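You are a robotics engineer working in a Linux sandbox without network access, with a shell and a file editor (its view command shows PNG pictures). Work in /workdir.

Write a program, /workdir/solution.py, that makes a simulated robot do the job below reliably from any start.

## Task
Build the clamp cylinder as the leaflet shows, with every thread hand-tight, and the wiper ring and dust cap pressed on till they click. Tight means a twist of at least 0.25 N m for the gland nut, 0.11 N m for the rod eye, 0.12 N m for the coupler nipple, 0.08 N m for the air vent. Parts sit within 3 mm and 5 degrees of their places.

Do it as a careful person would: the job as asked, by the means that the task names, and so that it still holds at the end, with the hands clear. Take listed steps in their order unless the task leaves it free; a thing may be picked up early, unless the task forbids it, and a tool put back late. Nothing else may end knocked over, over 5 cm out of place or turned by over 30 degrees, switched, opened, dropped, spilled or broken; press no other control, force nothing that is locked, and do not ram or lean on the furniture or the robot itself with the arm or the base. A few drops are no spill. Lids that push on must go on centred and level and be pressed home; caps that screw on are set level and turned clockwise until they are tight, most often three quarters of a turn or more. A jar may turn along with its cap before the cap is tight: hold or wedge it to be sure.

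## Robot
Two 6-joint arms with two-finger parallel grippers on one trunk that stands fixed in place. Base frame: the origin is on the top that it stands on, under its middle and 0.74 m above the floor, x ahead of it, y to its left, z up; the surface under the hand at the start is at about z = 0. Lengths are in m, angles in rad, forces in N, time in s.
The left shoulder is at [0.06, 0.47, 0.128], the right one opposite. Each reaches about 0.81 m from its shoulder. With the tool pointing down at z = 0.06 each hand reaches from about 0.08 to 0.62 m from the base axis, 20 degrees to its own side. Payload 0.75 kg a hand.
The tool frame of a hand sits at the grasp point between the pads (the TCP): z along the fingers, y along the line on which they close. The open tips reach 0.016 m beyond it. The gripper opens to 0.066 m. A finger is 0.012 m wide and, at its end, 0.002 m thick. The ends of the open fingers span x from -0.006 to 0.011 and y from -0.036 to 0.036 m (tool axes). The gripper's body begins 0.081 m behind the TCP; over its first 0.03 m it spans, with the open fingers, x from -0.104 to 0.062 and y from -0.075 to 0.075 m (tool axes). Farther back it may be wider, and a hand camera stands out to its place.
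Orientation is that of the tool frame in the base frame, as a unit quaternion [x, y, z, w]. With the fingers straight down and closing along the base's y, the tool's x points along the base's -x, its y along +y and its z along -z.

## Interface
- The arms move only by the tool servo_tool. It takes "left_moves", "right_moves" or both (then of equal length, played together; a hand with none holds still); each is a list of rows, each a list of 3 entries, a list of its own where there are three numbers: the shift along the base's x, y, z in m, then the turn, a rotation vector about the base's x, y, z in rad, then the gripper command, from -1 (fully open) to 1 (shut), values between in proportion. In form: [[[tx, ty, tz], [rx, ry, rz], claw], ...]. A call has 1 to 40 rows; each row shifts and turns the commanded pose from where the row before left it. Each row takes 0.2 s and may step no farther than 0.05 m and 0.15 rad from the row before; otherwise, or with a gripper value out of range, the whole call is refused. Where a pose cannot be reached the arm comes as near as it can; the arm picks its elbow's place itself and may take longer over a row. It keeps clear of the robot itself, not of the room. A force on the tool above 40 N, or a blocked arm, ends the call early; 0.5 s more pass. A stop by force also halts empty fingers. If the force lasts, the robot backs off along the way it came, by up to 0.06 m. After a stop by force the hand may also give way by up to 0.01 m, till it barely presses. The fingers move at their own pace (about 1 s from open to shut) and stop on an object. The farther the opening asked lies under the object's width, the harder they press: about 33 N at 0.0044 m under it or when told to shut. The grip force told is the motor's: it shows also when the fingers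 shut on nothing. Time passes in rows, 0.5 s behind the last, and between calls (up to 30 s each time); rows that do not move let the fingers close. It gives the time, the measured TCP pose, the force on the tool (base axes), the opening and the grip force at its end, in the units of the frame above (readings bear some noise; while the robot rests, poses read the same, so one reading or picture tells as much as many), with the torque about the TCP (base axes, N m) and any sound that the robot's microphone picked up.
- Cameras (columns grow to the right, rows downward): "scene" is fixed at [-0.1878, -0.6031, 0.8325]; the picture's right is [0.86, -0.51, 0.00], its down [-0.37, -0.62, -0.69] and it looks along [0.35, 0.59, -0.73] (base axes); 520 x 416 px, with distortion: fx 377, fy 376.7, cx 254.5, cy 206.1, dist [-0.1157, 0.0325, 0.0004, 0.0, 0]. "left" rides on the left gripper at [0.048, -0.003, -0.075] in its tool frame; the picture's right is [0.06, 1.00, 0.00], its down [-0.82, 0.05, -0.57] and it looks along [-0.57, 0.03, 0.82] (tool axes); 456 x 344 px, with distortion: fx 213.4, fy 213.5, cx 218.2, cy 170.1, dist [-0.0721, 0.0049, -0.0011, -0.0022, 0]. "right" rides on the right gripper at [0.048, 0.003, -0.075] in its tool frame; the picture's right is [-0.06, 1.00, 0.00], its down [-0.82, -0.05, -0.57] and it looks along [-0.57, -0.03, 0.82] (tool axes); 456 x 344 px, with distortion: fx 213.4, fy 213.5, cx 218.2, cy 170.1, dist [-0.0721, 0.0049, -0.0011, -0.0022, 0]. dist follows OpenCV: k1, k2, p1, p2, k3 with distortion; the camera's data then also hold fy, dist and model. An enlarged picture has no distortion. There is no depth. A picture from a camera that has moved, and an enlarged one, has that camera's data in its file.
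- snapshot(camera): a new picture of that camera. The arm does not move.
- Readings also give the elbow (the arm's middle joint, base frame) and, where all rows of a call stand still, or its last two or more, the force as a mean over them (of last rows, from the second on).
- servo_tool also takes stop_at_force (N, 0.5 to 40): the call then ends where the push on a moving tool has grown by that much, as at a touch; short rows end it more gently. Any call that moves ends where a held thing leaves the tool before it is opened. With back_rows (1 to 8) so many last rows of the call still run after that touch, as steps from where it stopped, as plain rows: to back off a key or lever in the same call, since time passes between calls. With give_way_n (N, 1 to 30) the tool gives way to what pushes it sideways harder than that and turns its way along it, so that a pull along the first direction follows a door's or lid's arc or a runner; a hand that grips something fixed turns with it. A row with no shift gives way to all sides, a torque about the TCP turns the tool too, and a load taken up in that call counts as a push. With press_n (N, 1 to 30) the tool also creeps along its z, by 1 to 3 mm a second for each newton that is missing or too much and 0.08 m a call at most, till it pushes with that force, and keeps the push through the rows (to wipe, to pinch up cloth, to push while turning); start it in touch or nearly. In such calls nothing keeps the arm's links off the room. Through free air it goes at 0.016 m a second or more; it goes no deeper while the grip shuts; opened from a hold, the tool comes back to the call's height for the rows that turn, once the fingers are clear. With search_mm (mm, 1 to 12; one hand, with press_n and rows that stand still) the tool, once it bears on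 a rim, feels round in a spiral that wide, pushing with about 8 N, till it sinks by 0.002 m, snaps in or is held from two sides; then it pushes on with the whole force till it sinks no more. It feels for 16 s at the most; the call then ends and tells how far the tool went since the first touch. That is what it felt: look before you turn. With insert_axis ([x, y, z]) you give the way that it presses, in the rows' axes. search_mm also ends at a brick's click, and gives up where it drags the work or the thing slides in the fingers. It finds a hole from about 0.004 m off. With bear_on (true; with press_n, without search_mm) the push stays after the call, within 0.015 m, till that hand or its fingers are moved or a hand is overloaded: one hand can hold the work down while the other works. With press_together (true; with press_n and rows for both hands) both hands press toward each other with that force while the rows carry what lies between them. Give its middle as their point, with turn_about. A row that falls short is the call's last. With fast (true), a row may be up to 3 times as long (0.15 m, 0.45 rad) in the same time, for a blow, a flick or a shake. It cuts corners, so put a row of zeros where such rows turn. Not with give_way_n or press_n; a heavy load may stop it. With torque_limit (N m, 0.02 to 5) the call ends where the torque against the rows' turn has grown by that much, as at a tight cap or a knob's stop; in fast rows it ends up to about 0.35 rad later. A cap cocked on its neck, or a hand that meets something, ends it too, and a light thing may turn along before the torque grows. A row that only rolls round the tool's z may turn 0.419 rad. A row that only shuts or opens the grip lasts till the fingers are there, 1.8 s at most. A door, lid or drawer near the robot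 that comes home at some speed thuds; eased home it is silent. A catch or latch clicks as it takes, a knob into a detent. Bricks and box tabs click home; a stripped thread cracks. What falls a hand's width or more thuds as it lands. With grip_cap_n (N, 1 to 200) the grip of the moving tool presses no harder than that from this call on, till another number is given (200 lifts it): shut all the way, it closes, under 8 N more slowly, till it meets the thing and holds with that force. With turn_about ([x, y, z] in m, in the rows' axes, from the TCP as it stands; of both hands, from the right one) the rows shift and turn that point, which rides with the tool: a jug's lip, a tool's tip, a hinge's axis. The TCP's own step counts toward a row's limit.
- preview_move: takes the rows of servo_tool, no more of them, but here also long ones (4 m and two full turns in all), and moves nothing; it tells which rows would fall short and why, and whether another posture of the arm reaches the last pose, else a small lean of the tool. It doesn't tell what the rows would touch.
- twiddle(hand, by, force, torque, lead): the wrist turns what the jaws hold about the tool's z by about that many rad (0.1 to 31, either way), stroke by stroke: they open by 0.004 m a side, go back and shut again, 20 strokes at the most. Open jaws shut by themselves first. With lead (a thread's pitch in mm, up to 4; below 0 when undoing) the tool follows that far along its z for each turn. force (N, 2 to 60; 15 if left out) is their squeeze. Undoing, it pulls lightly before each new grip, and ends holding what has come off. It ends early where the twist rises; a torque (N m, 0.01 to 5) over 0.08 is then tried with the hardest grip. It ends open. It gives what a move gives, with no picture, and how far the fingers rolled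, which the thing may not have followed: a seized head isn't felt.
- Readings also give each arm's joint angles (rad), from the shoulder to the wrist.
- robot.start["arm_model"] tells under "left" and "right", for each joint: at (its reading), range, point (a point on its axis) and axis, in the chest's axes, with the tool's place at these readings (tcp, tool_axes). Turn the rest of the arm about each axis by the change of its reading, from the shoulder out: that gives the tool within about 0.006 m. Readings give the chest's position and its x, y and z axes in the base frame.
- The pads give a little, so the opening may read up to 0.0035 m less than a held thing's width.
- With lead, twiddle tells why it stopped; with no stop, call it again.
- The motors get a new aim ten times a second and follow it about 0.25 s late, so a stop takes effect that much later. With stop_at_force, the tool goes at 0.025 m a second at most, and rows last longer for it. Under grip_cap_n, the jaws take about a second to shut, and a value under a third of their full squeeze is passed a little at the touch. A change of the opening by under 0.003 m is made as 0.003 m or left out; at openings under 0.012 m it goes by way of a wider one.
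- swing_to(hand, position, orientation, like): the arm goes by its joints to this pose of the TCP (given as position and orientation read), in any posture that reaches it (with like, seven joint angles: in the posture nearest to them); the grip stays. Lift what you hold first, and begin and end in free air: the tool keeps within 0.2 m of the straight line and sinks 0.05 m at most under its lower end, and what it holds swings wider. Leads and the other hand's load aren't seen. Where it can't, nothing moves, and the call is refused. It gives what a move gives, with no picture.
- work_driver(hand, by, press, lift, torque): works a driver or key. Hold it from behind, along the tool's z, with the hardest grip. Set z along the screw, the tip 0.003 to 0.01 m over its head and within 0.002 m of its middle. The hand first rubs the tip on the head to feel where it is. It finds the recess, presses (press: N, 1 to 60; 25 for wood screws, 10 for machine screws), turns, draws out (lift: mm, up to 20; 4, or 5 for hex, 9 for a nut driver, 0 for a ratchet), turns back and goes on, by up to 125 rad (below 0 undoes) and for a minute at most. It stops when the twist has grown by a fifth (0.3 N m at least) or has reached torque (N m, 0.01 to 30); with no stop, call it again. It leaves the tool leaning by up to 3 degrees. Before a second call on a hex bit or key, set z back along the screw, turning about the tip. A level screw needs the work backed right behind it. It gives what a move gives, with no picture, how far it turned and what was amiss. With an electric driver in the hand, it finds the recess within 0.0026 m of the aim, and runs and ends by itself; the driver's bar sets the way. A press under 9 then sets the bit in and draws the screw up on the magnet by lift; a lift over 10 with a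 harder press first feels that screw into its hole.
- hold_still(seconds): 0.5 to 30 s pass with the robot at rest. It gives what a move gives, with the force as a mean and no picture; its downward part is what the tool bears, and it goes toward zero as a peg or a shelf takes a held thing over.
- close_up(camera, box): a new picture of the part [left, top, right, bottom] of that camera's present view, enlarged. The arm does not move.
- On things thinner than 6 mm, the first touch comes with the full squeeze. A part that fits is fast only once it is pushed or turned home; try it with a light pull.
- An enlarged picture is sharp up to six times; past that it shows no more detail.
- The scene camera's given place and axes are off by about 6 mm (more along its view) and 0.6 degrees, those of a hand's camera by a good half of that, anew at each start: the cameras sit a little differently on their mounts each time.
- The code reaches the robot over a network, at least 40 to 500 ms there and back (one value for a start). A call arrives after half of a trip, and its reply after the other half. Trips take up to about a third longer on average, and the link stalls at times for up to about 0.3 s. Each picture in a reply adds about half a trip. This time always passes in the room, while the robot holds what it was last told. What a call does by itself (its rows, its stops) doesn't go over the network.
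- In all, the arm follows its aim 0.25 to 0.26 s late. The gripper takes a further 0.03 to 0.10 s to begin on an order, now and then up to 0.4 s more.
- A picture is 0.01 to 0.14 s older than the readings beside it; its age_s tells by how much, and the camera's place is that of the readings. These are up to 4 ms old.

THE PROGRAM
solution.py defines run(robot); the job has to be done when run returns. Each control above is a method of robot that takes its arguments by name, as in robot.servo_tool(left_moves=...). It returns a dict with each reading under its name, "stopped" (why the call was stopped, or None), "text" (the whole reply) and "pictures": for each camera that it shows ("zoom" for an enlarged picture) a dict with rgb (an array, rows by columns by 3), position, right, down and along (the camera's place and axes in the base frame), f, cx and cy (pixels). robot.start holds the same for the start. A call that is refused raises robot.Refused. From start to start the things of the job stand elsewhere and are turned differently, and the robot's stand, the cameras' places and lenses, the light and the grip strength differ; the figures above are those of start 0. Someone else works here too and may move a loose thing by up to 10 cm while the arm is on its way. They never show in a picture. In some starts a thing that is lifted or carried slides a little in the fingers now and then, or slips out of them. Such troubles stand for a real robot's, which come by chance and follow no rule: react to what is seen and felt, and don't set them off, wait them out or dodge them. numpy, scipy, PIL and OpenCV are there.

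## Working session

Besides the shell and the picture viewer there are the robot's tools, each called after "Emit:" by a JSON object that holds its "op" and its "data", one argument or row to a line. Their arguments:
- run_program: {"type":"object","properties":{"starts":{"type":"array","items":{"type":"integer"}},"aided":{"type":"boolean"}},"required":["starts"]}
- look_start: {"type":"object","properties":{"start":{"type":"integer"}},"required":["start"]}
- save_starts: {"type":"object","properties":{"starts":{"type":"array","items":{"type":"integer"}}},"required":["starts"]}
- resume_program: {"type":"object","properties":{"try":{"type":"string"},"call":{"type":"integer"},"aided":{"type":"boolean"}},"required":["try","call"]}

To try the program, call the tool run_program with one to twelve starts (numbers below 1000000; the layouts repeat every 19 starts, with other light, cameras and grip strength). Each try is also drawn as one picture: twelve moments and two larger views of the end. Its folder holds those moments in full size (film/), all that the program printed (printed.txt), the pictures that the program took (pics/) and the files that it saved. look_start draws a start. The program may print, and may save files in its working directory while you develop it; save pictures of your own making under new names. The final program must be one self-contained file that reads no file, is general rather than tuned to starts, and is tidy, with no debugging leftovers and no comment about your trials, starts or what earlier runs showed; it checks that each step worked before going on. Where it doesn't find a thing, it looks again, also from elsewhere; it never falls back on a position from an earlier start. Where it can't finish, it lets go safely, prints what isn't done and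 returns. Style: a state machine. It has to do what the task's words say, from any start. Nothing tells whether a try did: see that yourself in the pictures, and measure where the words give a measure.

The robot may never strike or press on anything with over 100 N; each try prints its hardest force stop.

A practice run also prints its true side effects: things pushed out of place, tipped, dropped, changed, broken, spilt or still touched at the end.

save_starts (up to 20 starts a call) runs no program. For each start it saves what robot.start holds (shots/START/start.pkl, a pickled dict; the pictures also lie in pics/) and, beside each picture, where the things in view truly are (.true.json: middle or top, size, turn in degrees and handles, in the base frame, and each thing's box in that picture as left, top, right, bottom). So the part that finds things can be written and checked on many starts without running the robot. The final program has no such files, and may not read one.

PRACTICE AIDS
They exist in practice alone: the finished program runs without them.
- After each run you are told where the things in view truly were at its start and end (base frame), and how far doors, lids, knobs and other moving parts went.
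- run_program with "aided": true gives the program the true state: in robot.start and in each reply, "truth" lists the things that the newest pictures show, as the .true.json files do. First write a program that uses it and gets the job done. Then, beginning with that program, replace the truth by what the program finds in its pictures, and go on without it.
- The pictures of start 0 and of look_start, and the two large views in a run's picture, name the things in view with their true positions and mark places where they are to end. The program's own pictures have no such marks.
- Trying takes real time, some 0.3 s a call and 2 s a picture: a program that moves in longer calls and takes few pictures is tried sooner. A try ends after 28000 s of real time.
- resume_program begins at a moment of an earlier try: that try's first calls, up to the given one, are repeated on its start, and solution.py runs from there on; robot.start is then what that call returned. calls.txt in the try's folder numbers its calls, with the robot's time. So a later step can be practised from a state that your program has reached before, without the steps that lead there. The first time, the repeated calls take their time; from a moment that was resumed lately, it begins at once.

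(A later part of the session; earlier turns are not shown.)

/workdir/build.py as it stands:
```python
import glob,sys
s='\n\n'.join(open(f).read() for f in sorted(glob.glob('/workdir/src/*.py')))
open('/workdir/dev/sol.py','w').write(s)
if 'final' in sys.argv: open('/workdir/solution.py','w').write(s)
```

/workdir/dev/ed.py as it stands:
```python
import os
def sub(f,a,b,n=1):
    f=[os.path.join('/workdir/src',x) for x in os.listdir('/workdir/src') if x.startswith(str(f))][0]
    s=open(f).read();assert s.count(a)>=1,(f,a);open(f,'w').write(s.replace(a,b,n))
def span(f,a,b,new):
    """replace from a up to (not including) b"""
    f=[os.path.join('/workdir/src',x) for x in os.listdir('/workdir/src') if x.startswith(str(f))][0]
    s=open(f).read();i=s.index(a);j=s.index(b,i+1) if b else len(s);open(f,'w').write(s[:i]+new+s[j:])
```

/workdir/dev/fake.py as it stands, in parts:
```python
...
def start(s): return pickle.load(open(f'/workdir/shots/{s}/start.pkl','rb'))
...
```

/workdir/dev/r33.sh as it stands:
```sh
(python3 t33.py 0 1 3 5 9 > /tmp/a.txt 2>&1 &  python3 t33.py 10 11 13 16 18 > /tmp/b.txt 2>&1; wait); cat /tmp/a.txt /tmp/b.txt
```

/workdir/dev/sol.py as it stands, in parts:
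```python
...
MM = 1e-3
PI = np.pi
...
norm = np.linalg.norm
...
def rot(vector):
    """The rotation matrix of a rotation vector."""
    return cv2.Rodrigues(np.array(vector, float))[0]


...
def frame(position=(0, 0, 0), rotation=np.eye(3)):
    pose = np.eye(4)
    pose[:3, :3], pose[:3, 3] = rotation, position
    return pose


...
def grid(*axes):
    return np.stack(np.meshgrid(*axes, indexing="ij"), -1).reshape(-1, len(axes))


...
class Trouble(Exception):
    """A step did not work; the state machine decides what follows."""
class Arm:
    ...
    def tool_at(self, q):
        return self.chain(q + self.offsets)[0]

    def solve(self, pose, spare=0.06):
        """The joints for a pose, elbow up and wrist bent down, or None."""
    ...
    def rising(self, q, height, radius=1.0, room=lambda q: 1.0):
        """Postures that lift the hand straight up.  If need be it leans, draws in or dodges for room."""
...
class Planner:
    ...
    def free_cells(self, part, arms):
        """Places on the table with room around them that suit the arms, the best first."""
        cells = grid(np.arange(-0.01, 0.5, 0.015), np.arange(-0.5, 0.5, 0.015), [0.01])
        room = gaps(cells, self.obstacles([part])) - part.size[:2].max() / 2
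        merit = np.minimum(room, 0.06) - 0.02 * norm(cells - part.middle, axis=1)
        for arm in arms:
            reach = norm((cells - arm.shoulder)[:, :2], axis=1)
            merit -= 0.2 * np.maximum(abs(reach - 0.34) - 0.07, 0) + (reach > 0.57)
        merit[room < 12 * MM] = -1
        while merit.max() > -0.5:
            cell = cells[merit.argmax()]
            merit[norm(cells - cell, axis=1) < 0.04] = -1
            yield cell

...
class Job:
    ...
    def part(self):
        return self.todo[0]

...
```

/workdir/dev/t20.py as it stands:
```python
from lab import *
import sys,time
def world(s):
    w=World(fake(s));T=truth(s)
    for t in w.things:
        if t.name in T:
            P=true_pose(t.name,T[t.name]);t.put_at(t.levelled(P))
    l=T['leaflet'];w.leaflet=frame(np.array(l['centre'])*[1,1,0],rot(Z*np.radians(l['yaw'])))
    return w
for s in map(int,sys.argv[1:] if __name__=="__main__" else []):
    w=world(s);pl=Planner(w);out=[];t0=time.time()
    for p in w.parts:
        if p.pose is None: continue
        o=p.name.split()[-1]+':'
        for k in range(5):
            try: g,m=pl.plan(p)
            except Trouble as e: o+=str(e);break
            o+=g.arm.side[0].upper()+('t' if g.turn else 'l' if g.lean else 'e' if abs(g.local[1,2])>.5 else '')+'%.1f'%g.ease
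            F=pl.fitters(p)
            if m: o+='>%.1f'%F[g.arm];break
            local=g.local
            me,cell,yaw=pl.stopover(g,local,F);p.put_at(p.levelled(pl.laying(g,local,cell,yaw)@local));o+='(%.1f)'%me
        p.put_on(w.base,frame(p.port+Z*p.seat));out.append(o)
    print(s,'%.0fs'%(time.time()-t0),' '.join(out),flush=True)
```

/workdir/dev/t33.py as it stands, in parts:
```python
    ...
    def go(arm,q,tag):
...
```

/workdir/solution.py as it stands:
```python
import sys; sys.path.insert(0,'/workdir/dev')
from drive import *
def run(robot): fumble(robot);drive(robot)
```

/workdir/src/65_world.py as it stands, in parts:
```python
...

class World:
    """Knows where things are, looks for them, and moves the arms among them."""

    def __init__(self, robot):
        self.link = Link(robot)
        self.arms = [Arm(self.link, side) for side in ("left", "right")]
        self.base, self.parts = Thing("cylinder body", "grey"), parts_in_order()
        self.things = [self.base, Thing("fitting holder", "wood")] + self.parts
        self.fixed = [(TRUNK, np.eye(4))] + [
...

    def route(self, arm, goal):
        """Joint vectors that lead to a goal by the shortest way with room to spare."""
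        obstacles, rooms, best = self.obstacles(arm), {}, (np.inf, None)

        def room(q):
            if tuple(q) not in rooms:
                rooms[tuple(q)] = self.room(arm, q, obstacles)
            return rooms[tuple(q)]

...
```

```bash
cd /workdir/dev; python3 - <<'E'
from ed import *
span(65,'    def route(','    def go(','''    def detours(self, arm, start, goal):
        """The corners of ways between two postures that swerve, and may turn the hand halfway."""
        middle = arm.tool_at((start + goal) / 2)
        for distance, bearing in grid((0.07, 0.14), np.arange(6) * PI / 3):
            via = arm.solve(frame(rot(Z * bearing) @ X * distance) @ middle)
            if via is not None:
                yield [start, np.r_[via[:5], (start[5] + goal[5]) / 2], goal]
                if abs(goal[5] - start[5]) > 1:
                    yield [start, np.r_[via[:5], start[5]], np.r_[via[:5], goal[5]], goal]

    def route(self, arm, goal):
        """Joint vectors that lead to a goal with room to spare, by a short way; with a load, by a low one."""
        obstacles, load, rooms, options = self.obstacles(arm), self.load(arm), {}, []

        def room(q):
            if tuple(q) not in rooms:
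                rooms[tuple(q)] = self.room(arm, q, obstacles)
            return rooms[tuple(q)]

        def up_to(way, height, radius):
            places = np.array([arm.tool_at(q)[:3, 3] for q in way])
            there = (places[:, 2] > height) & (norm((places - arm.shoulder)[:, :2], axis=1) < radius)
            return way[:1 + np.argmax(np.r_[there, True])]

        def length(path):
            risks = [10 * arm.tool_at(q)[2, 3] if load else 1 for q in path]
            steps = abs(np.diff(path, axis=0) * [2, 2, 2, 1, 1, 0.3]).max(1)
            return steps @ np.convolve(risks, [0.5, 0.5], "valid")

        ways = [arm.rising(q, 0.32, 0.26, room) for q in (arm.q, goal)]
        ends, best = min(room(way[0]) for way in ways), (np.inf, None)
        for height, radius in LEVELS:
            up, down = (up_to(way, height, radius) for way in ways)
            detours = self.detours(arm, up[-1], down[-1]) if load and height < 0.2 else []
            options += [(length(up + corners + down[::-1]), up, corners, down)
                        for corners in [[up[-1], down[-1]], *detours]]
        for cost, up, corners, down in sorted(options, key=lambda option: option[0]):
            across = [q for a, b in zip(corners, corners[1:])
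                      for q in np.linspace(a, b, 3 + int(abs(b - a) @ [25, 25, 25, 10, 10, 6]))[1:]]
            if cost >= best[0]:
                break
            if all(room(q) > min(2 * MM, ends - 1.5 * MM) for q in corners + across[::4] + across + up + down):
                cost += 150 * (0.03 - min(map(room, across)))
                cost += 1000 * max(0, min(8 * MM, ends) - min(map(room, up + across + down)))
                best = min(best, (cost, up + across[:-1] + down[::-1]), key=lambda option: option[0])
        if best[1] is None:
            raise Trouble("no free way for the arm")
        return best[1]

''')
sub(65,'''class World:''','''# How high, and how near to its shoulder, the hand may go on its way across the table.
LEVELS = [(height, 1) for height in (0, 0.07, 0.1, 0.13, 0.16, 0.19, 0.23, 0.3)] + [(0.3, 0.36), (1, 1)]


class World:''')
sub(70,'''        merit = np.minimum(room, 0.06) - 0.02 * norm(cells - part.middle, axis=1)
''','''        merit = np.minimum(room, 0.06) - 0.04 * norm(cells - part.middle, axis=1)
        merit -= 0.3 * np.maximum(0.13 - cells[:, 0], 0)        # the table's edge is behind
''')
E
cd ..; python3 build.py; cd dev; sh r33.sh
```

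```text
Still running in the background as job /tmp/bash_jobs.1000/5ec004669e25 (pid 11344).
```

```bash
cat /tmp/bash_jobs.1000/5ec004669e25/rc; cat /tmp/bash_jobs.1000/5ec004669e25/stdout | tail -30; cat /tmp/a.txt /tmp/b.txt | tail -40; ps aux | grep python | head
```

```text
0 119s 40 routes 2.68s each rows 902 low: n 190 mean 109 >150: 28 tall: n 150 mean 179 x<80: 51 []
1 131s 51 routes 2.11s each rows 1061 low: n 225 mean 88 >150: 31 tall: n 152 mean 176 x<80: 17 []
3 124s 44 routes 2.37s each rows 894 low: n 191 mean 90 >150: 22 tall: n 139 mean 171 x<80: 8 []
5 119s 46 routes 2.12s each rows 894 low: n 184 mean 96 >150: 29 tall: n 139 mean 167 x<80: 67 []
9 177s 43 routes 2.86s each rows 871 low: n 209 mean 100 >150: 12 tall: n 150 mean 185 x<80: 5 []
10 130s 46 routes 2.17s each rows 1014 low: n 205 mean 96 >150: 24 tall: n 172 mean 187 x<80: 16 []
11 136s 57 routes 1.83s each rows 1132 low: n 257 mean 86 >150: 11 tall: n 155 mean 175 x<80: 40 []
13 149s 31 routes 4.49s each rows 785 low: n 170 mean 122 >150: 14 tall: n 160 mean 188 x<80: 17 []
16 215s 44 routes 4.37s each rows 969 low: n 265 mean 147 >150: 187 tall: n 138 mean 188 x<80: 20 []
agent    11380  0.0  0.0   4320  2644 ?        S    14:08   0:00 grep pythoncat: /tmp/bash_jobs.1000/5ec004669e25/rc: No such file or directory
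```

```bash
cd /workdir; wc -l src/*; cat src/70_plan.py; cat dev/r33.sh; cat dev/t33.py
```

```text
   97 src/10_maths.py
  157 src/20_solids.py
   81 src/30_shapes.py
  308 src/40_arm.py
  192 src/50_view.py
   63 src/55_calib.py
  179 src/60_things.py
  354 src/65_world.py
  226 src/70_plan.py
  369 src/80_job.py
 2026 total
# ---------------------------------------------------------------- planning

YAWS = np.arange(24) * PI / 12


def stands(pose):
    return pose[2, 2] > 0.9


class Grasp:
    """A way for an arm to take a part at some pose.

    The hand has a yaw and a lean, and leans back by turn before it sets the part down.
    """

    def __init__(self, arm, part, pose, yaw, lean=0.0, turn=0.0):
        self.arm, self.part, self.pose = arm, part, pose
        self.yaw, self.lean, self.turn = yaw, lean, turn
        rotation = pointing(yaw, lean)
        sideways = abs(rotation[:, 1] @ pose[:3, 2]) < 0.5
        at_waist = stands(pose) or part.flats and sideways
        middle = carry(pose, Z * part.waist if at_waist else part.centre)
        aside = 0.7 * MM if part.torque and stands(pose) else 2.5 * MM
        tool = frame(middle - rotation @ [aside, 0, TIP - part.depth], rotation)
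        self.tool = raised(tool, max(0, 1.5 * MM - carry(tool, FINGER_SKINS[0])[:, 2].min()))
        self.local = inverse(self.tool) @ pose
        top = carry(pose, part.points)[:, 2].max()
        self.rise = max(40 * MM, top + TIP + 8 * MM - self.tool[2, 3])
        self.width = 2 * np.abs(part.between_pads(self.local)).max()
        self.gap, self.ease = OPEN, -np.inf


def holding(local, yaw, lean, axis):
    """The hand's rotation, near some yaw and lean, that puts the held part's axis along axis."""
    rotation = pointing(yaw, lean)
    return aligning(rotation @ local[:3, 2], axis) @ rotation


class Planner:
    """Chooses arms, grasps and stopovers on the table."""

    def __init__(self, world):
        self.world = world
        self.failed, self.carries = [], 0

    def obstacles(self, without):
        return self.world.bodies(without) + [WALLS]

    def ease(self, arm, tool, heights, gap, obstacles):
        """How easily the hand passes some heights above a pose: at best 1, and -inf if it can't."""
        postures = [arm.solve(raised(tool, height)) for height in heights]
        if any(q is None for q in postures) or np.ptp(postures, axis=0).max() > 1:
            return -np.inf
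        points, room = hand_skin(gap), 2 * carry(tool, PALM_SKIN)[:, 2].min()
        for q in postures:
            room = min(room, arm.room(q, points, obstacles))
            if room < 0:
                return -np.inf
        return min(room / 0.008 - 0.5, 0.9 + room / 0.3) - max(map(arm.strain, postures))

    def grasp(self, arm, part, pose, leans=(0,), turn=0.0):
        """The easiest grasp of a part at some pose."""
        if abs(pose[2, 2]) < 0.9:
            yaws = heading(-pose[:3, 2]) + np.arange(1 if turn else 4) * PI / 2
        elif part.flats:
            yaws = heading(pose[:3, 0]) + np.arange(part.flats) * 2 * PI / part.flats
        else:
            yaws = YAWS
        obstacles = self.obstacles([part])
        options = [Grasp(arm, part, pose, yaw, lean, turn) for yaw in yaws for lean in leans]
        for grasp in options:
            if grasp.width > 60 * MM or arm.solve(grasp.tool) is None \
                    or clearance(carry(grasp.tool, PALM_SKIN), [(part.shape, pose)]) < 2 * MM:
                continue
            for spare, cost in ((20 * MM, 0), (10 * MM, 0.3)):
                gap = min(grasp.width + spare, OPEN)
                ease = self.ease(arm, grasp.tool, np.linspace(0, grasp.rise, 3), gap, obstacles) - cost
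                if ease > grasp.ease:
                    grasp.ease, grasp.gap = ease, gap
                if ease > 0.6:
                    break
            grasp.ease -= 0.4 * abs(grasp.lean) * (not turn) + 0.5 * abs(grasp.local[1, 2])
            grasp.ease -= 0.5 * sum(norm(difference(grasp.tool, old) * [9, 9, 9, 1, 1, 1]) < 0.5
                                    for old in self.failed)
        return max(options, key=lambda grasp: grasp.ease)

    def turning(self, arm, part, pose):
        return self.grasp(arm, part, pose, [0.87], PI / 2)

    # mounting

    def assembly(self):
        base = self.world.base
        return [base] + [part for part in self.world.parts if part.parent is base]

    def over_port(self, part, local, yaw, height):
        """The tool's pose that holds a part upright, its foot at some height on its way."""
        rotation = holding(local, yaw, 0, Z)
        foot = carry(self.world.base.pose, part.port + Z * height)
        return frame(foot - rotation @ local[:3, 3], rotation)

    def mounting(self, arm, part, local):
        """The ease and the yaw of the best way down; a thread starts where the hand can turn far."""
        obstacles, options = self.obstacles(self.assembly()), []
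        heights = np.linspace(0, part.rims[0] + 10 * MM - part.entry, 3)
        for yaw in YAWS:
            tool = self.over_port(part, local, yaw, part.entry)
            ease = self.ease(arm, tool, heights, part.width, obstacles)
            if part.torque and ease > -np.inf:
                ease += 0.15 * (self.free_roll(arm, arm.solve(tool), 1) - 5)
            options.append((ease, yaw))
        return max(options)

    def seated(self, arm, part, turning=False):
        """The grasp of a part in its place that is nearest at hand, or that can turn it farthest.

        A hexagon is taken off its flats only where there is little room to turn.
        """
        obstacles, place, options = self.obstacles(self.assembly()), part.pose[:3, 3], []
        place = place + Z * part.sinks * max(0, BARREL_TOP + MM + part.depth - part.waist - place[2])
        for step in range(0, 24, 12 if part.flats == 2 else 1):
            yaw = heading(part.pose[:3, 0]) + YAWS[step]
            grasp = Grasp(arm, part, frame(place, rot(Z * yaw)), yaw)
            q = arm.solve(grasp.tool)
            if q is not None and arm.room(q, hand_skin(part.width + 16 * MM), obstacles) > 0:
                merit = 0 if turning else -1.2 * abs(q[5] - arm.q[5])
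                if turning or part.flats == 6:
                    merit += self.free_roll(arm, q, 1) * (0.6 if step * part.flats % 24 else 1)
                options.append((merit, yaw, grasp))
        if not options:
            raise Trouble(f"the {part} is out of reach in its place")
        return max(options)[2]

    def free_roll(self, arm, q, way):
        """How far the hand can turn from a posture, clockwise (1) or back (-1)."""
        obstacles, points, tool = self.obstacles(self.assembly()), hand_skin(OPEN), arm.tool_at(q)
        limit, angle = (2.8 if way > 0 else 2.95) - way * q[5], 0.1
        while angle < limit + 0.05:
            spare = clearance(carry(tool @ spin(way * angle), points), obstacles, 0.06) - 5 * MM
            if spare < 0:
                break
            angle += max(0.05, spare / 0.125)
        return max(0, min(angle - 0.05, limit))

    # stopovers

    def free_cells(self, part, arms):
        """Places on the table with room around them that suit the arms, the best first."""
        cells = grid(np.arange(-0.01, 0.5, 0.015), np.arange(-0.5, 0.5, 0.015), [0.01])
        room = gaps(cells, self.obstacles([part])) - part.size[:2].max() / 2
        merit = np.minimum(room, 0.06) - 0.04 * norm(cells - part.middle, axis=1)
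        merit -= 0.3 * np.maximum(0.13 - cells[:, 0], 0)        # the table's edge is behind
        for arm in arms:
            reach = norm((cells - arm.shoulder)[:, :2], axis=1)
            merit -= 0.2 * np.maximum(abs(reach - 0.34) - 0.07, 0) + (reach > 0.57)
        merit[room < 12 * MM] = -1
        while merit.max() > -0.5:
            cell = cells[merit.argmax()]
            merit[norm(cells - cell, axis=1) < 0.04] = -1
            yield cell

    def laying(self, grasp, local, cell, yaw):
        """The tool's pose that sets a part down at a cell."""
        part, lean = grasp.part, grasp.lean - grasp.turn
        if not grasp.turn:
            tilt = angle_between(grasp.pose[:3, 2], Z)
        else:
            tilt = 0 if grasp.pose[2, 2] > -0.9 else min(part.tilts, key=lambda tilt: abs(tilt - PI / 2))
        level = unit(pointing(yaw, lean) @ local[:3, 2] * [1, 1, 0])
        tool = frame(rotation=holding(local, yaw, lean, np.cos(tilt) * Z + np.sin(tilt) * level))
        shift = cell - carry(tool @ local, part.centre)
        shift[2] = -carry(tool @ local, part.points)[:, 2].min()
        return frame(shift) @ tool

    def outlook(self, part, pose, fitters):
        """How near a part at some pose is to being mounted; each stopover costs 1."""
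        if stands(pose):
            return max([-2] + [min(self.grasp(arm, part, pose).ease, ease) for arm, ease in fitters.items()])
        return max(self.turning(arm, part, pose).ease - (1 if arm in fitters else 1.3)
                   for arm in self.world.arms) - (pose[2, 2] < -0.9)

    def stopover(self, grasp, local, fitters):
        """The merit, cell and hand's yaw of the best place to set a part down for another grasp."""
        arm, part = grasp.arm, grasp.part
        obstacles, best = self.obstacles([part]), (-np.inf, None, None)
        lists = [self.free_cells(part, {arm, other}) for other in self.world.arms
                 if other in fitters or other is arm]
        cells = (cell for pair in itertools.zip_longest(*lists) for cell in pair if cell is not None)
        for count, cell in enumerate(itertools.islice(cells, 16)):
            options = []
            for yaw in YAWS[::2]:
                tool = self.laying(grasp, local, cell, yaw)
                ease = self.ease(arm, tool, (0, 0.02, 0.05), grasp.width + 16 * MM, obstacles)
                if ease > -np.inf and clearance(carry(tool @ local, part.points), obstacles) > 10 * MM:
                    options.append((ease, yaw, tool @ local))
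            options.sort(key=lambda option: -option[0])
            for ease, yaw, laid in options[:1] if options and stands(options[0][2]) else options:
                merit = 0.5 * ease + self.outlook(part, laid, fitters) - 0.02 * count
                if merit > best[0]:
                    best = merit, cell, yaw
            if best[0] > 1.2 - 0.1 * count:
                break
        return best

    def fitters(self, part):
        """The arms that can mount a part, and how easily."""
        local = Grasp(None, part, np.eye(4), 0).local
        eases = {arm: self.mounting(arm, part, local)[0] for arm in self.world.arms}
        return {arm: ease for arm, ease in eases.items() if ease > max(eases.values()) - 0.5}

    def plan(self, part):
        """The next grasp of a part, if there is any, and whether it is the one that mounts it."""
        fitters, pose, options = self.fitters(part), part.pose, [(-np.inf, None, False)]
        if not fitters:
            raise Trouble(f"no arm can reach the place of the {part}")
        for arm in fitters if stands(pose) else []:
            grasp = self.grasp(arm, part, pose)
            options.append((1.5 * min(grasp.ease, fitters[arm]) + 1, grasp, True))
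        for turn, arm in itertools.product([False] if stands(pose) else [True, False], self.world.arms):
            if max(option[0] for option in options) > 1.2 - (not turn and not stands(pose)):
                break
            grasp = self.turning(arm, part, pose) if turn else self.grasp(arm, part, pose, (-0.6, -0.3, 0, 0.3))
            if grasp.ease > -np.inf:
                merit = self.stopover(grasp, grasp.local, fitters)[0] + grasp.ease - 1
                options.append((merit - (0 if turn else 0.5 * self.carries), grasp, False))
        return max(options, key=lambda option: option[0])[1:]
(python3 t33.py 0 1 3 5 9 > /tmp/a.txt 2>&1 &  python3 t33.py 10 11 13 16 18 > /tmp/b.txt 2>&1; wait); cat /tmp/a.txt /tmp/b.txt
# offline: routes along the planned job
from t20 import *
def put(w,arm,q):
    r=w.link.last;full=np.zeros(7);full[arm.JOINTS]=q*arm.signs
    r[arm.side+'_joint angles']=list(full);r[arm.side+'_position']=list(arm.chain(q)[0][:3,3])
def gap(w,arm,g): w.link.last[arm.side+'_finger_gap']=g
for s in map(int,sys.argv[1:]):
    w=world(s);pl=Planner(w);bad=[];t0=time.time();N=0;T=0;L=0;least=1;H=[];H2=[];X=[]
    for a in w.arms: put(w,a,a.aloft(0,.25))
    def go(arm,q,tag):
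        global N,T,L,least
        if w.working not in (None,arm): go(w.working,w.working.aloft(0,.25),tag+' park')
        w.working=arm;t=time.time()
        try:
            P=w.route(arm,q);L+=len(arm.paced(P,FAST));o=w.obstacles(arm);R=[w.room(arm,x,o) for x in P]
            ld=w.load(arm)
            if ld:
                Q=np.array([carry(arm.tool_at(x)@ld.local,ld.centre) for x in arm.paced(P,FAST)]);(H2 if 'ins' in tag and ld.rims[0]>.1 else H).extend(Q[:,2]);X.extend(Q[:,0])
            if min(R)<min(R[0],R[-1],8*MM)-MM: bad.append(tag+' tight %.0f'%(min(R)*1e3))
        except Trouble as e: bad.append(tag)
        N+=1;T+=time.time()-t;put(w,arm,q)
    for p in w.parts:
        if p.pose is None: continue
        nm=p.name.split()[-1]
        for k in range(5):
            g,m=pl.plan(p)
            if g is None: bad.append(nm+' noplan');break
            a=g.arm;gap(w,a,g.gap);go(a,a.solve(raised(g.tool,g.rise),.03),nm+' pick')
            put(w,a,a.solve(raised(g.tool,.04),0));gap(w,a,g.width);p.put_on(a,g.local)
            if m:
                e,yaw=pl.mounting(a,p,g.local);go(a,a.solve(pl.over_port(p,g.local,yaw,p.rims[0]+.012),.03),nm+' ins')
                put(w,a,a.solve(raised(pl.over_port(p,g.local,yaw,p.seat),.03),0));gap(w,a,p.width+.008);break
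            me,cell,yaw=pl.stopover(g,g.local,pl.fitters(p));G=pl.laying(g,g.local,cell,yaw)
            go(a,a.solve(raised(G,.025),.03),nm+' down');p.put_at(p.levelled(G@g.local));gap(w,a,g.width+.016);put(w,a,a.solve(raised(G,.045),0))
        p.put_on(w.base,frame(p.port+Z*p.seat))
    go(a,a.aloft(0,.25),'end')
    print(s,'%.0fs'%(time.time()-t0),N,'routes %.2fs each'%(T/N),'rows',L,'low: n',len(H),'mean %.0f'%(1e3*np.mean(H)),'>150:',(np.array(H)>.15).sum(),'tall: n',len(H2),'mean %.0f'%(1e3*np.mean(H2)),'x<80:',(np.array(X)<.08).sum(),bad,flush=True)
```

```bash
cd /workdir; cat src/65_world.py
```

```text
# ---------------------------------------------------------------- the table and all on it

# How high, and how near to its shoulder, the hand may go on its way across the table.
LEVELS = [(height, 1) for height in (0, 0.07, 0.1, 0.13, 0.16, 0.19, 0.23, 0.3)] + [(0.3, 0.36), (1, 1)]


class World:
    """Knows where things are, looks for them, and moves the arms among them."""

    def __init__(self, robot):
        self.link = Link(robot)
        self.arms = [Arm(self.link, side) for side in ("left", "right")]
        self.base, self.parts = Thing("cylinder body", "grey"), parts_in_order()
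        self.things = [self.base, Thing("fitting holder", "wood")] + self.parts
        self.fixed = [(TRUNK, np.eye(4))] + [
            (ARM_FOOT, frame(arm.shoulder * [1, 1, 0])) for arm in self.arms]
        self.leaflet = None
        self.sightings, self.working = [], None

    def bodies(self, without=()):
        """All that is known to stand about, the arms and what they hold left out."""
        found = self.fixed + ([] if self.leaflet is None else [(SHAPES["leaflet"], self.leaflet)])
        return found + [thing.body for thing in self.things if thing.pose is not None
                        and thing not in without and thing.parent not in self.arms]

    def near(self, view, thing, place):
        """The bodies that may hide a thing at some place from a view."""
        load = self.load(view.arm)
        found = [load.body] if load not in (None, thing) else []
        sight = np.linspace(place, view.pose[:3, 3], 15)
        for body in self.bodies([thing]):
            if clearance(sight, [body], 1.0) < thing.size.max() / 2 + 15 * MM:
                found.append(body)
        return found

    def lost(self):
        return [thing for thing in self.things if thing.spot is thing.parent is None]

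    # looking

    def snapshot(self, arm):
        return View(self.link.call("snapshot", camera=arm.side)["pictures"][arm.side], arm)

    def close_up(self, arm, points, margin):
        """An enlarged view of some points and a margin around them."""
        lens = arm.lens
        seen = carry(inverse(arm.tool @ arm.mount), points)
        slopes = seen[:, :2] / np.maximum(seen[:, 2:], 0.02)
        slopes = slopes * (1 + lens["dist"][0] * np.minimum((slopes ** 2).sum(1, keepdims=True), 2))
        pixels = slopes * lens["f"] + [lens["cx"], lens["cy"]]
        size = np.array(np.shape(lens["rgb"])[1::-1])
        span = np.ptp(pixels, axis=0) + 2 * margin * lens["f"] / max(seen[:, 2].mean(), 0.02)
        half = size / 2 * np.clip((span / size).max(), 1 / 6, 0.95)
        middle = np.clip((pixels.min(0) + pixels.max(0)) / 2, half, size - half)
        corners = [int(round(value)) for value in np.r_[middle - half, middle + half]]
        return View(self.link.call("close_up", camera=arm.side, box=corners)["pictures"]["zoom"], arm)

    def spread(self, arm):
        """How far a resting thing may seem to be from level and from the table."""
        count = len({tuple(s.q) for s in self.sightings if s.arm is arm})
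        height, tilt = (1 * MM, 0.01) if count > 4 else (8 * MM, 0.05)
        return [5 * MM, 5 * MM, height, tilt, tilt, 0.15]

    def note(self, thing, fit):
        """Takes in a fit of a thing on the table."""
        pose = thing.levelled(fit.pose)
        doubt = 4 * MM + 5 * self.spread(fit.view.arm)[2]
        if thing.spot is None or norm(pose[:3, 3] - thing.pose[:3, 3]) > doubt \
                or norm(difference(pose, thing.pose)[3:]) > 0.3:
            thing.put_at(pose)
            thing.trust = 0.0
        thing.trust = max(thing.trust, fit.quality)
        if fit.score > 0.3:
            self.sightings.append(Sighting(fit, thing.spot))

    def inspect(self, arm):
        """Takes a picture, follows the known things in it and looks for the lost ones."""
        view = self.snapshot(arm)
        table = cv2.morphologyEx((view.tint("table") > 0.7).astype(np.uint8), cv2.MORPH_OPEN,
                                 np.ones((7, 7), np.uint8))
        if not table.any():
            return view
        todo = cv2.fillConvexPoly(0 * table, cv2.convexHull(cv2.findNonZero(table)), 1) > 0
        held = [thing.body for thing in self.things if thing.parent is arm]
        robot = view.fingers() + held + self.fixed + arm.bodies(view.q)[3:]
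        todo &= ~grown(view.cover(robot), 5)
        noted = []
        for tint in TINTS:
            queue = blobs(todo & (view.tint(tint) > 0.5))
            while queue:
                pixels = queue.pop(0)
                mask = np.zeros_like(todo)
                mask[pixels[:, 1], pixels[:, 0]] = True
                if table[grown(mask, 7) & ~grown(mask, 3)].mean() < 0.3 \
                        or np.percentile(view.tint(tint)[mask], 80) < 0.9:
                    continue
                thing, fit = self.identify(view, tint, pixels, noted)
                if thing:
                    noted.append(thing)
                    self.note(thing, fit)
                    todo &= ~grown(view.cover([(thing.shape, fit.pose)]), 2)
                    queue += blobs(mask & todo)
        calibrate(self.arms, self.sightings, 5)
        return view

    def identify(self, view, tint, pixels, noted):
        """Which thing a patch of some tint shows, and its fit."""
        centre, reach = pixels.mean(0), np.ptp(pixels, axis=0).max() / 3 + 3
        spread, likely = self.spread(view.arm), []
        place = view.on_level(centre, 0.02)
        if unit(view.pose[:3, 3] - place)[2] < 0.6:
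            return None, None
        for thing in self.things:
            if thing.tint == tint and thing not in noted and thing.parent is None:
                area = view.cover([(thing.shape, next(thing.ways_to_rest(view, centre)))]).sum()
                if (0.15 if thing.clarity[0] < 0.7 else 0.3) < len(pixels) / max(area, 1) < 3:
                    likely.append(thing)
        for thing in likely:
            if thing.trust > SURE:
                shift = view.on_level(centre, thing.middle[2]) - thing.middle
                if norm(shift) < 5 * spread[2] + thing.size.max() / 2:
                    fit = match(view, thing, [frame(shift) @ thing.pose, thing.pose], reach, spread,
                                self.near(view, thing, thing.middle))
                    if fit and fit.quality > 0.62:
                        return thing, fit
        if all(thing.trust > SURE for thing in likely):
            return None, None
        close = self.close_up(view.arm, view.on_level(pixels, 0.02), 15 * MM)
        best, least = (None, None), 0.7
        for thing in likely:
            fit = match(close, thing, thing.ways_to_rest(view, centre), reach * close.f / view.f, spread,
                        self.near(close, thing, place))
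            if fit:
                unhidden = len(close.outline(thing.shape, fit.pose)[0])
                fit.quality *= min(1, fit.count / max(100, 0.8 * unhidden)) ** 0.5
                if fit.quality > least:
                    least = fit.quality
                    best = (thing, fit) if fit.quality > min(thing.trust, SURE) else (None, None)
        return best

    def measure(self, arm, thing):
        """Takes a close look at a thing on the table; tells whether it is still there."""
        view = self.close_up(arm, carry(thing.pose, thing.points), 8 * MM)
        guesses = [thing.pose @ twist for twist in thing.twists]
        fit = match(view, thing, guesses, 6 * MM / view.pixel_size(thing.middle), self.spread(arm),
                    self.near(view, thing, thing.middle), [thing.pose])
        if fit is None or fit.quality < 0.55:
            return False
        self.note(thing, fit)
        calibrate(self.arms, self.sightings)
        return True

    def measure_held(self, arm, part):
        """Finds how a part sits in the fingers, where it may have slid; tells whether it shows."""
        view = self.close_up(arm, carry(part.pose, part.points), 10 * MM)
        slides = sorted(grid((0, 4, -4), (0, 4, 8, -4), (0, 0.3, -0.3)), key=lambda s: norm(s * [1, 1, 25]))
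        guesses = [view.tool @ frame([x * MM, 0, TIP + z * MM], rot(Y * turn)) @ frame(-Z * TIP)
                   @ part.local @ twist for x, z, turn in slides for twist in part.twists]
        fit = best_fit(view, part.shape, guesses, [2 * MM, MM, 2 * MM, 0.03, 0.1, 0.1],
                       self.near(view, part, part.middle), view.tool[:3, :3])
        if fit.score > 0.25:
            part.local = inverse(view.tool) @ fit.pose
        return fit.score > 0.25

    def measure_mounted(self, arm, part):
        """Finds how high a part sits, near its seat or else anywhere on its way; tells whether it shows."""
        height, yaw = part.local[2, 3], heading(part.local[:3, 0])
        yaws = yaw + np.arange(0, 2 * PI / part.flats - 0.1, 0.26) if part.flats else [yaw]
        middle = max(height, part.entry) + 5 * MM
        for heights, least in ((np.r_[height, np.arange(part.seat, middle, 4 * MM)], 0.3),
                               (np.arange(middle, part.rims[0], 4 * MM), 0.45)):
            guesses = [self.base.pose @ frame(part.port + Z * height, rot(Z * yaw))
                       for yaw in yaws for height in heights]
            if not guesses:
                break
            view = self.close_up(arm, np.vstack([carry(pose, part.points) for pose in guesses]), 8 * MM)
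            fit = best_fit(view, part.shape, guesses, [MM, MM, 3 * MM, 0.02, 0.02, 0.2],
                           self.near(view, part, part.middle))
            if fit.score > least:
                part.local = inverse(self.base.pose) @ fit.pose
                return True
        return False

    def locate_leaflet(self, views):
        """Finds the leaflet as the patch of its size where no view shows the table."""
        xs, ys = np.arange(-0.1, 0.9, 4 * MM), np.arange(-0.75, 0.75, 4 * MM)
        cells = grid(xs, ys, [0.0])
        bare, shown = np.zeros(len(cells)), np.zeros(len(cells), bool)
        for view in views:
            pixels = view.project(cells)
            inside = view.contains(pixels) & (unit(view.pose[:3, 3] - cells)[:, 2] > 0.4)
            u, v = pixels[inside].round().astype(int).T
            bare[inside] += view.tint("table")[v, u] > 0.7
            shown[inside] |= ~grown(view.cover(view.fingers()), 5)[v, u]
        bare = np.minimum(bare / 2, 1).reshape(len(xs), -1).astype(np.float32)
        offsets, best = square(0.26, 65), (-np.inf, None)
        for yaw in np.radians(np.arange(-130, -49, 2)):
            x, y = (offsets @ rot(Z * yaw)[:2, :2]).T
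            foot = (abs(x) < 0.21) & (abs(y) < 0.096)
            rim = (abs(x) < 0.24) & (abs(y + 0.05) < 0.076) & ~foot
            kernel = (rim / rim.sum() - 4 * foot / foot.sum()).reshape(131, 131)
            merit = cv2.filter2D(bare, -1, kernel.astype(np.float32), borderType=cv2.BORDER_CONSTANT)
            if merit.max() > best[0]:
                best = merit.max(), frame(cells[merit.argmax()], rot(Z * yaw))
        self.leaflet = best[1]
        return best[0]

    def survey(self):
        """Looks over the whole table with both hands, which also calibrates them."""
        for arm in self.arms:
            arm.follow(arm.paced([arm.q, arm.aloft(arm.q[0], 0.28), arm.aloft(0, 0.25)], FAST))
        cells, views = self.table_cells(), []
        for arm in self.arms:
            wanted = np.where(cells[:, 1] * np.sign(arm.shoulder[1]) > -0.1, 1, 0.15)
            tour = list(itertools.islice(self.outlooks(arm, cells, wanted), 9))
            while tour:
                self.go(arm, tour.pop(np.argmin([abs(q - arm.q).max() for q in tour])))
                views.append(self.inspect(arm))
        calibrate(self.arms, self.sightings, 5)
        self.locate_leaflet(views)

    def find(self, thing):
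        """Looks for a lost or doubtful thing, first around where it was last seen, then everywhere."""
        cells = self.table_cells()
        last = thing.middle if thing.spot else np.zeros(3) if thing.last_seen is None else thing.last_seen
        nearby = np.exp(-(norm((cells - last)[:, :2], axis=1) / 0.15) ** 2)
        for wanted, count in ((nearby, 3), (np.ones(len(cells)), 9)):
            for arm in sorted(self.arms, key=lambda arm: norm(arm.shoulder - last)):
                for q in itertools.islice(self.outlooks(arm, cells, wanted), count):
                    self.go(arm, q)
                    self.inspect(arm)
                    if thing.trust > SURE:
                        return True
        return thing.pose is not None

    def table_cells(self):
        cells = grid(np.arange(-0.06, 0.54, 0.03), np.arange(-0.57, 0.58, 0.03), [0.005])
        return cells[~hidden(cells, Z, [(shape, pose) for shape, pose in self.fixed[1:]])]

    def outlooks(self, arm, cells, wanted):
        """High postures, each chosen to show much of what the earlier ones did not."""
        view = View(arm.lens, arm)
        free, options, chosen = ~grown(view.cover(view.fingers()), 15), [], []
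        screens, inward = self.bodies(), -np.sign(arm.shoulder[1])
        for waist, radius, yaw, tilt in grid(np.radians(np.arange(-15, 80, 15)), (0.2, 0.28, 0.36, 0.44),
                                             np.radians(np.arange(-150, 151, 30)), (-0.35, 0, 0.3)):
            view.q = arm.aloft(waist * inward, radius, yaw, tilt)
            if view.q is None or arm.room(view.q, PALM_SKIN, [WALLS]) < 0.02 \
                    or clearance(carry(view.tool, PALM_SKIN), self.fixed, 0.06) < 0.05:
                continue
            pixels, eye = view.project(cells), view.pose[:3, 3]
            shown = view.contains(pixels, 25) & (unit(eye - cells)[:, 2] > 0.75)
            shown[shown] = free[tuple(pixels[shown, ::-1].astype(int).T)]
            options.append((view.q, eye, shown))
        while options:
            q = chosen[-1] if chosen else arm.q
            merits = [(wanted[shown] ** 2).sum() / (1 + 0.1 * abs(option - q).max())
                      * (1 + 0.4 * min([1.5] + [abs(option - old)[3:].max() for old in chosen]))
                      for option, _, shown in options]
            q, eye, shown = options.pop(np.argmax(merits))
            shown[shown] = ~hidden(cells[shown], eye, screens)
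            wanted = np.where(shown, 0.4 * wanted, wanted)
            chosen.append(q)
            yield q

    # moving

    def load(self, arm):
        return next((thing for thing in self.things if thing.parent is arm), None)

    def obstacles(self, arm, without=()):
        others = [body for other in self.arms if other is not arm for body in other.bodies(other.q)]
        return self.bodies(without) + others + [WALLS]

    def room(self, arm, q, obstacles):
        """How much room the arm and its load have at a posture, up to 3 cm."""
        points, load = hand_skin(arm.gap), self.load(arm)
        if load:
            points = np.vstack([points, carry(load.local, load.points)])
        floor = max([0] + [thing.size.max() for thing in self.lost()])
        if self.leaflet is None or self.base.pose is None:
            floor = 0.265
        return min(arm.room(q, points, obstacles), carry(arm.tool_at(q), points)[:, 2].min() - floor)

    def detours(self, arm, start, goal):
        """The corners of ways between two postures that swerve, and may turn the hand halfway."""
        middle = arm.tool_at((start + goal) / 2)
        for distance, bearing in grid((0.07, 0.14), np.arange(6) * PI / 3):
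            via = arm.solve(frame(rot(Z * bearing) @ X * distance) @ middle)
            if via is not None:
                yield [start, np.r_[via[:5], (start[5] + goal[5]) / 2], goal]
                if abs(goal[5] - start[5]) > 1:
                    yield [start, np.r_[via[:5], start[5]], np.r_[via[:5], goal[5]], goal]

    def route(self, arm, goal):
        """Joint vectors that lead to a goal with room to spare, by a short way; with a load, by a low one."""
        obstacles, load, rooms, options = self.obstacles(arm), self.load(arm), {}, []

        def room(q):
            if tuple(q) not in rooms:
                rooms[tuple(q)] = self.room(arm, q, obstacles)
            return rooms[tuple(q)]

        def up_to(way, height, radius):
            places = np.array([arm.tool_at(q)[:3, 3] for q in way])
            there = (places[:, 2] > height) & (norm((places - arm.shoulder)[:, :2], axis=1) < radius)
            return way[:1 + np.argmax(np.r_[there, True])]

        def length(path):
            risks = [10 * arm.tool_at(q)[2, 3] if load else 1 for q in path]
            steps = abs(np.diff(path, axis=0) * [2, 2, 2, 1, 1, 0.3]).max(1)
            return steps @ np.convolve(risks, [0.5, 0.5], "valid")

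        ways = [arm.rising(q, 0.32, 0.26, room) for q in (arm.q, goal)]
        ends, best = min(room(way[0]) for way in ways), (np.inf, None)
        for height, radius in LEVELS:
            up, down = (up_to(way, height, radius) for way in ways)
            detours = self.detours(arm, up[-1], down[-1]) if load and height < 0.2 else []
            options += [(length(up + corners + down[::-1]), up, corners, down)
                        for corners in [[up[-1], down[-1]], *detours]]
        for cost, up, corners, down in sorted(options, key=lambda option: option[0]):
            across = [q for a, b in zip(corners, corners[1:])
                      for q in np.linspace(a, b, 3 + int(abs(b - a) @ [25, 25, 25, 10, 10, 6]))[1:]]
            if cost >= best[0]:
                break
            if all(room(q) > min(2 * MM, ends - 1.5 * MM) for q in corners + across[::4] + across + up + down):
                cost += 150 * (0.03 - min(map(room, across)))
                cost += 1000 * max(0, min(8 * MM, ends) - min(map(room, up + across + down)))
                best = min(best, (cost, up + across[:-1] + down[::-1]), key=lambda option: option[0])
        if best[1] is None:
            raise Trouble("no free way for the arm")
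        return best[1]

    def go(self, arm, goal):
        """Moves through free air to a posture, once the other arm is out of the way."""
        if self.working not in (None, arm):
            self.park(self.working)
        self.working = arm
        for _ in range(3):
            stop = arm.follow(arm.paced(self.route(arm, goal), FAST))
            if stop:
                raise Trouble(stop)
            if norm(difference(arm.tool, arm.tool_at(goal)) * [1, 1, 1, .2, .2, .2]) < 0.025:
                return
        raise Trouble(f"the {arm.side} arm did not get there")

    def reach(self, arm, pose):
        q = arm.solve(pose, 0.03)
        if q is None:
            raise Trouble(f"out of the {arm.side} arm's reach")
        self.go(arm, q)

    def park(self, arm):
        self.go(arm, arm.aloft(0, 0.25))
```

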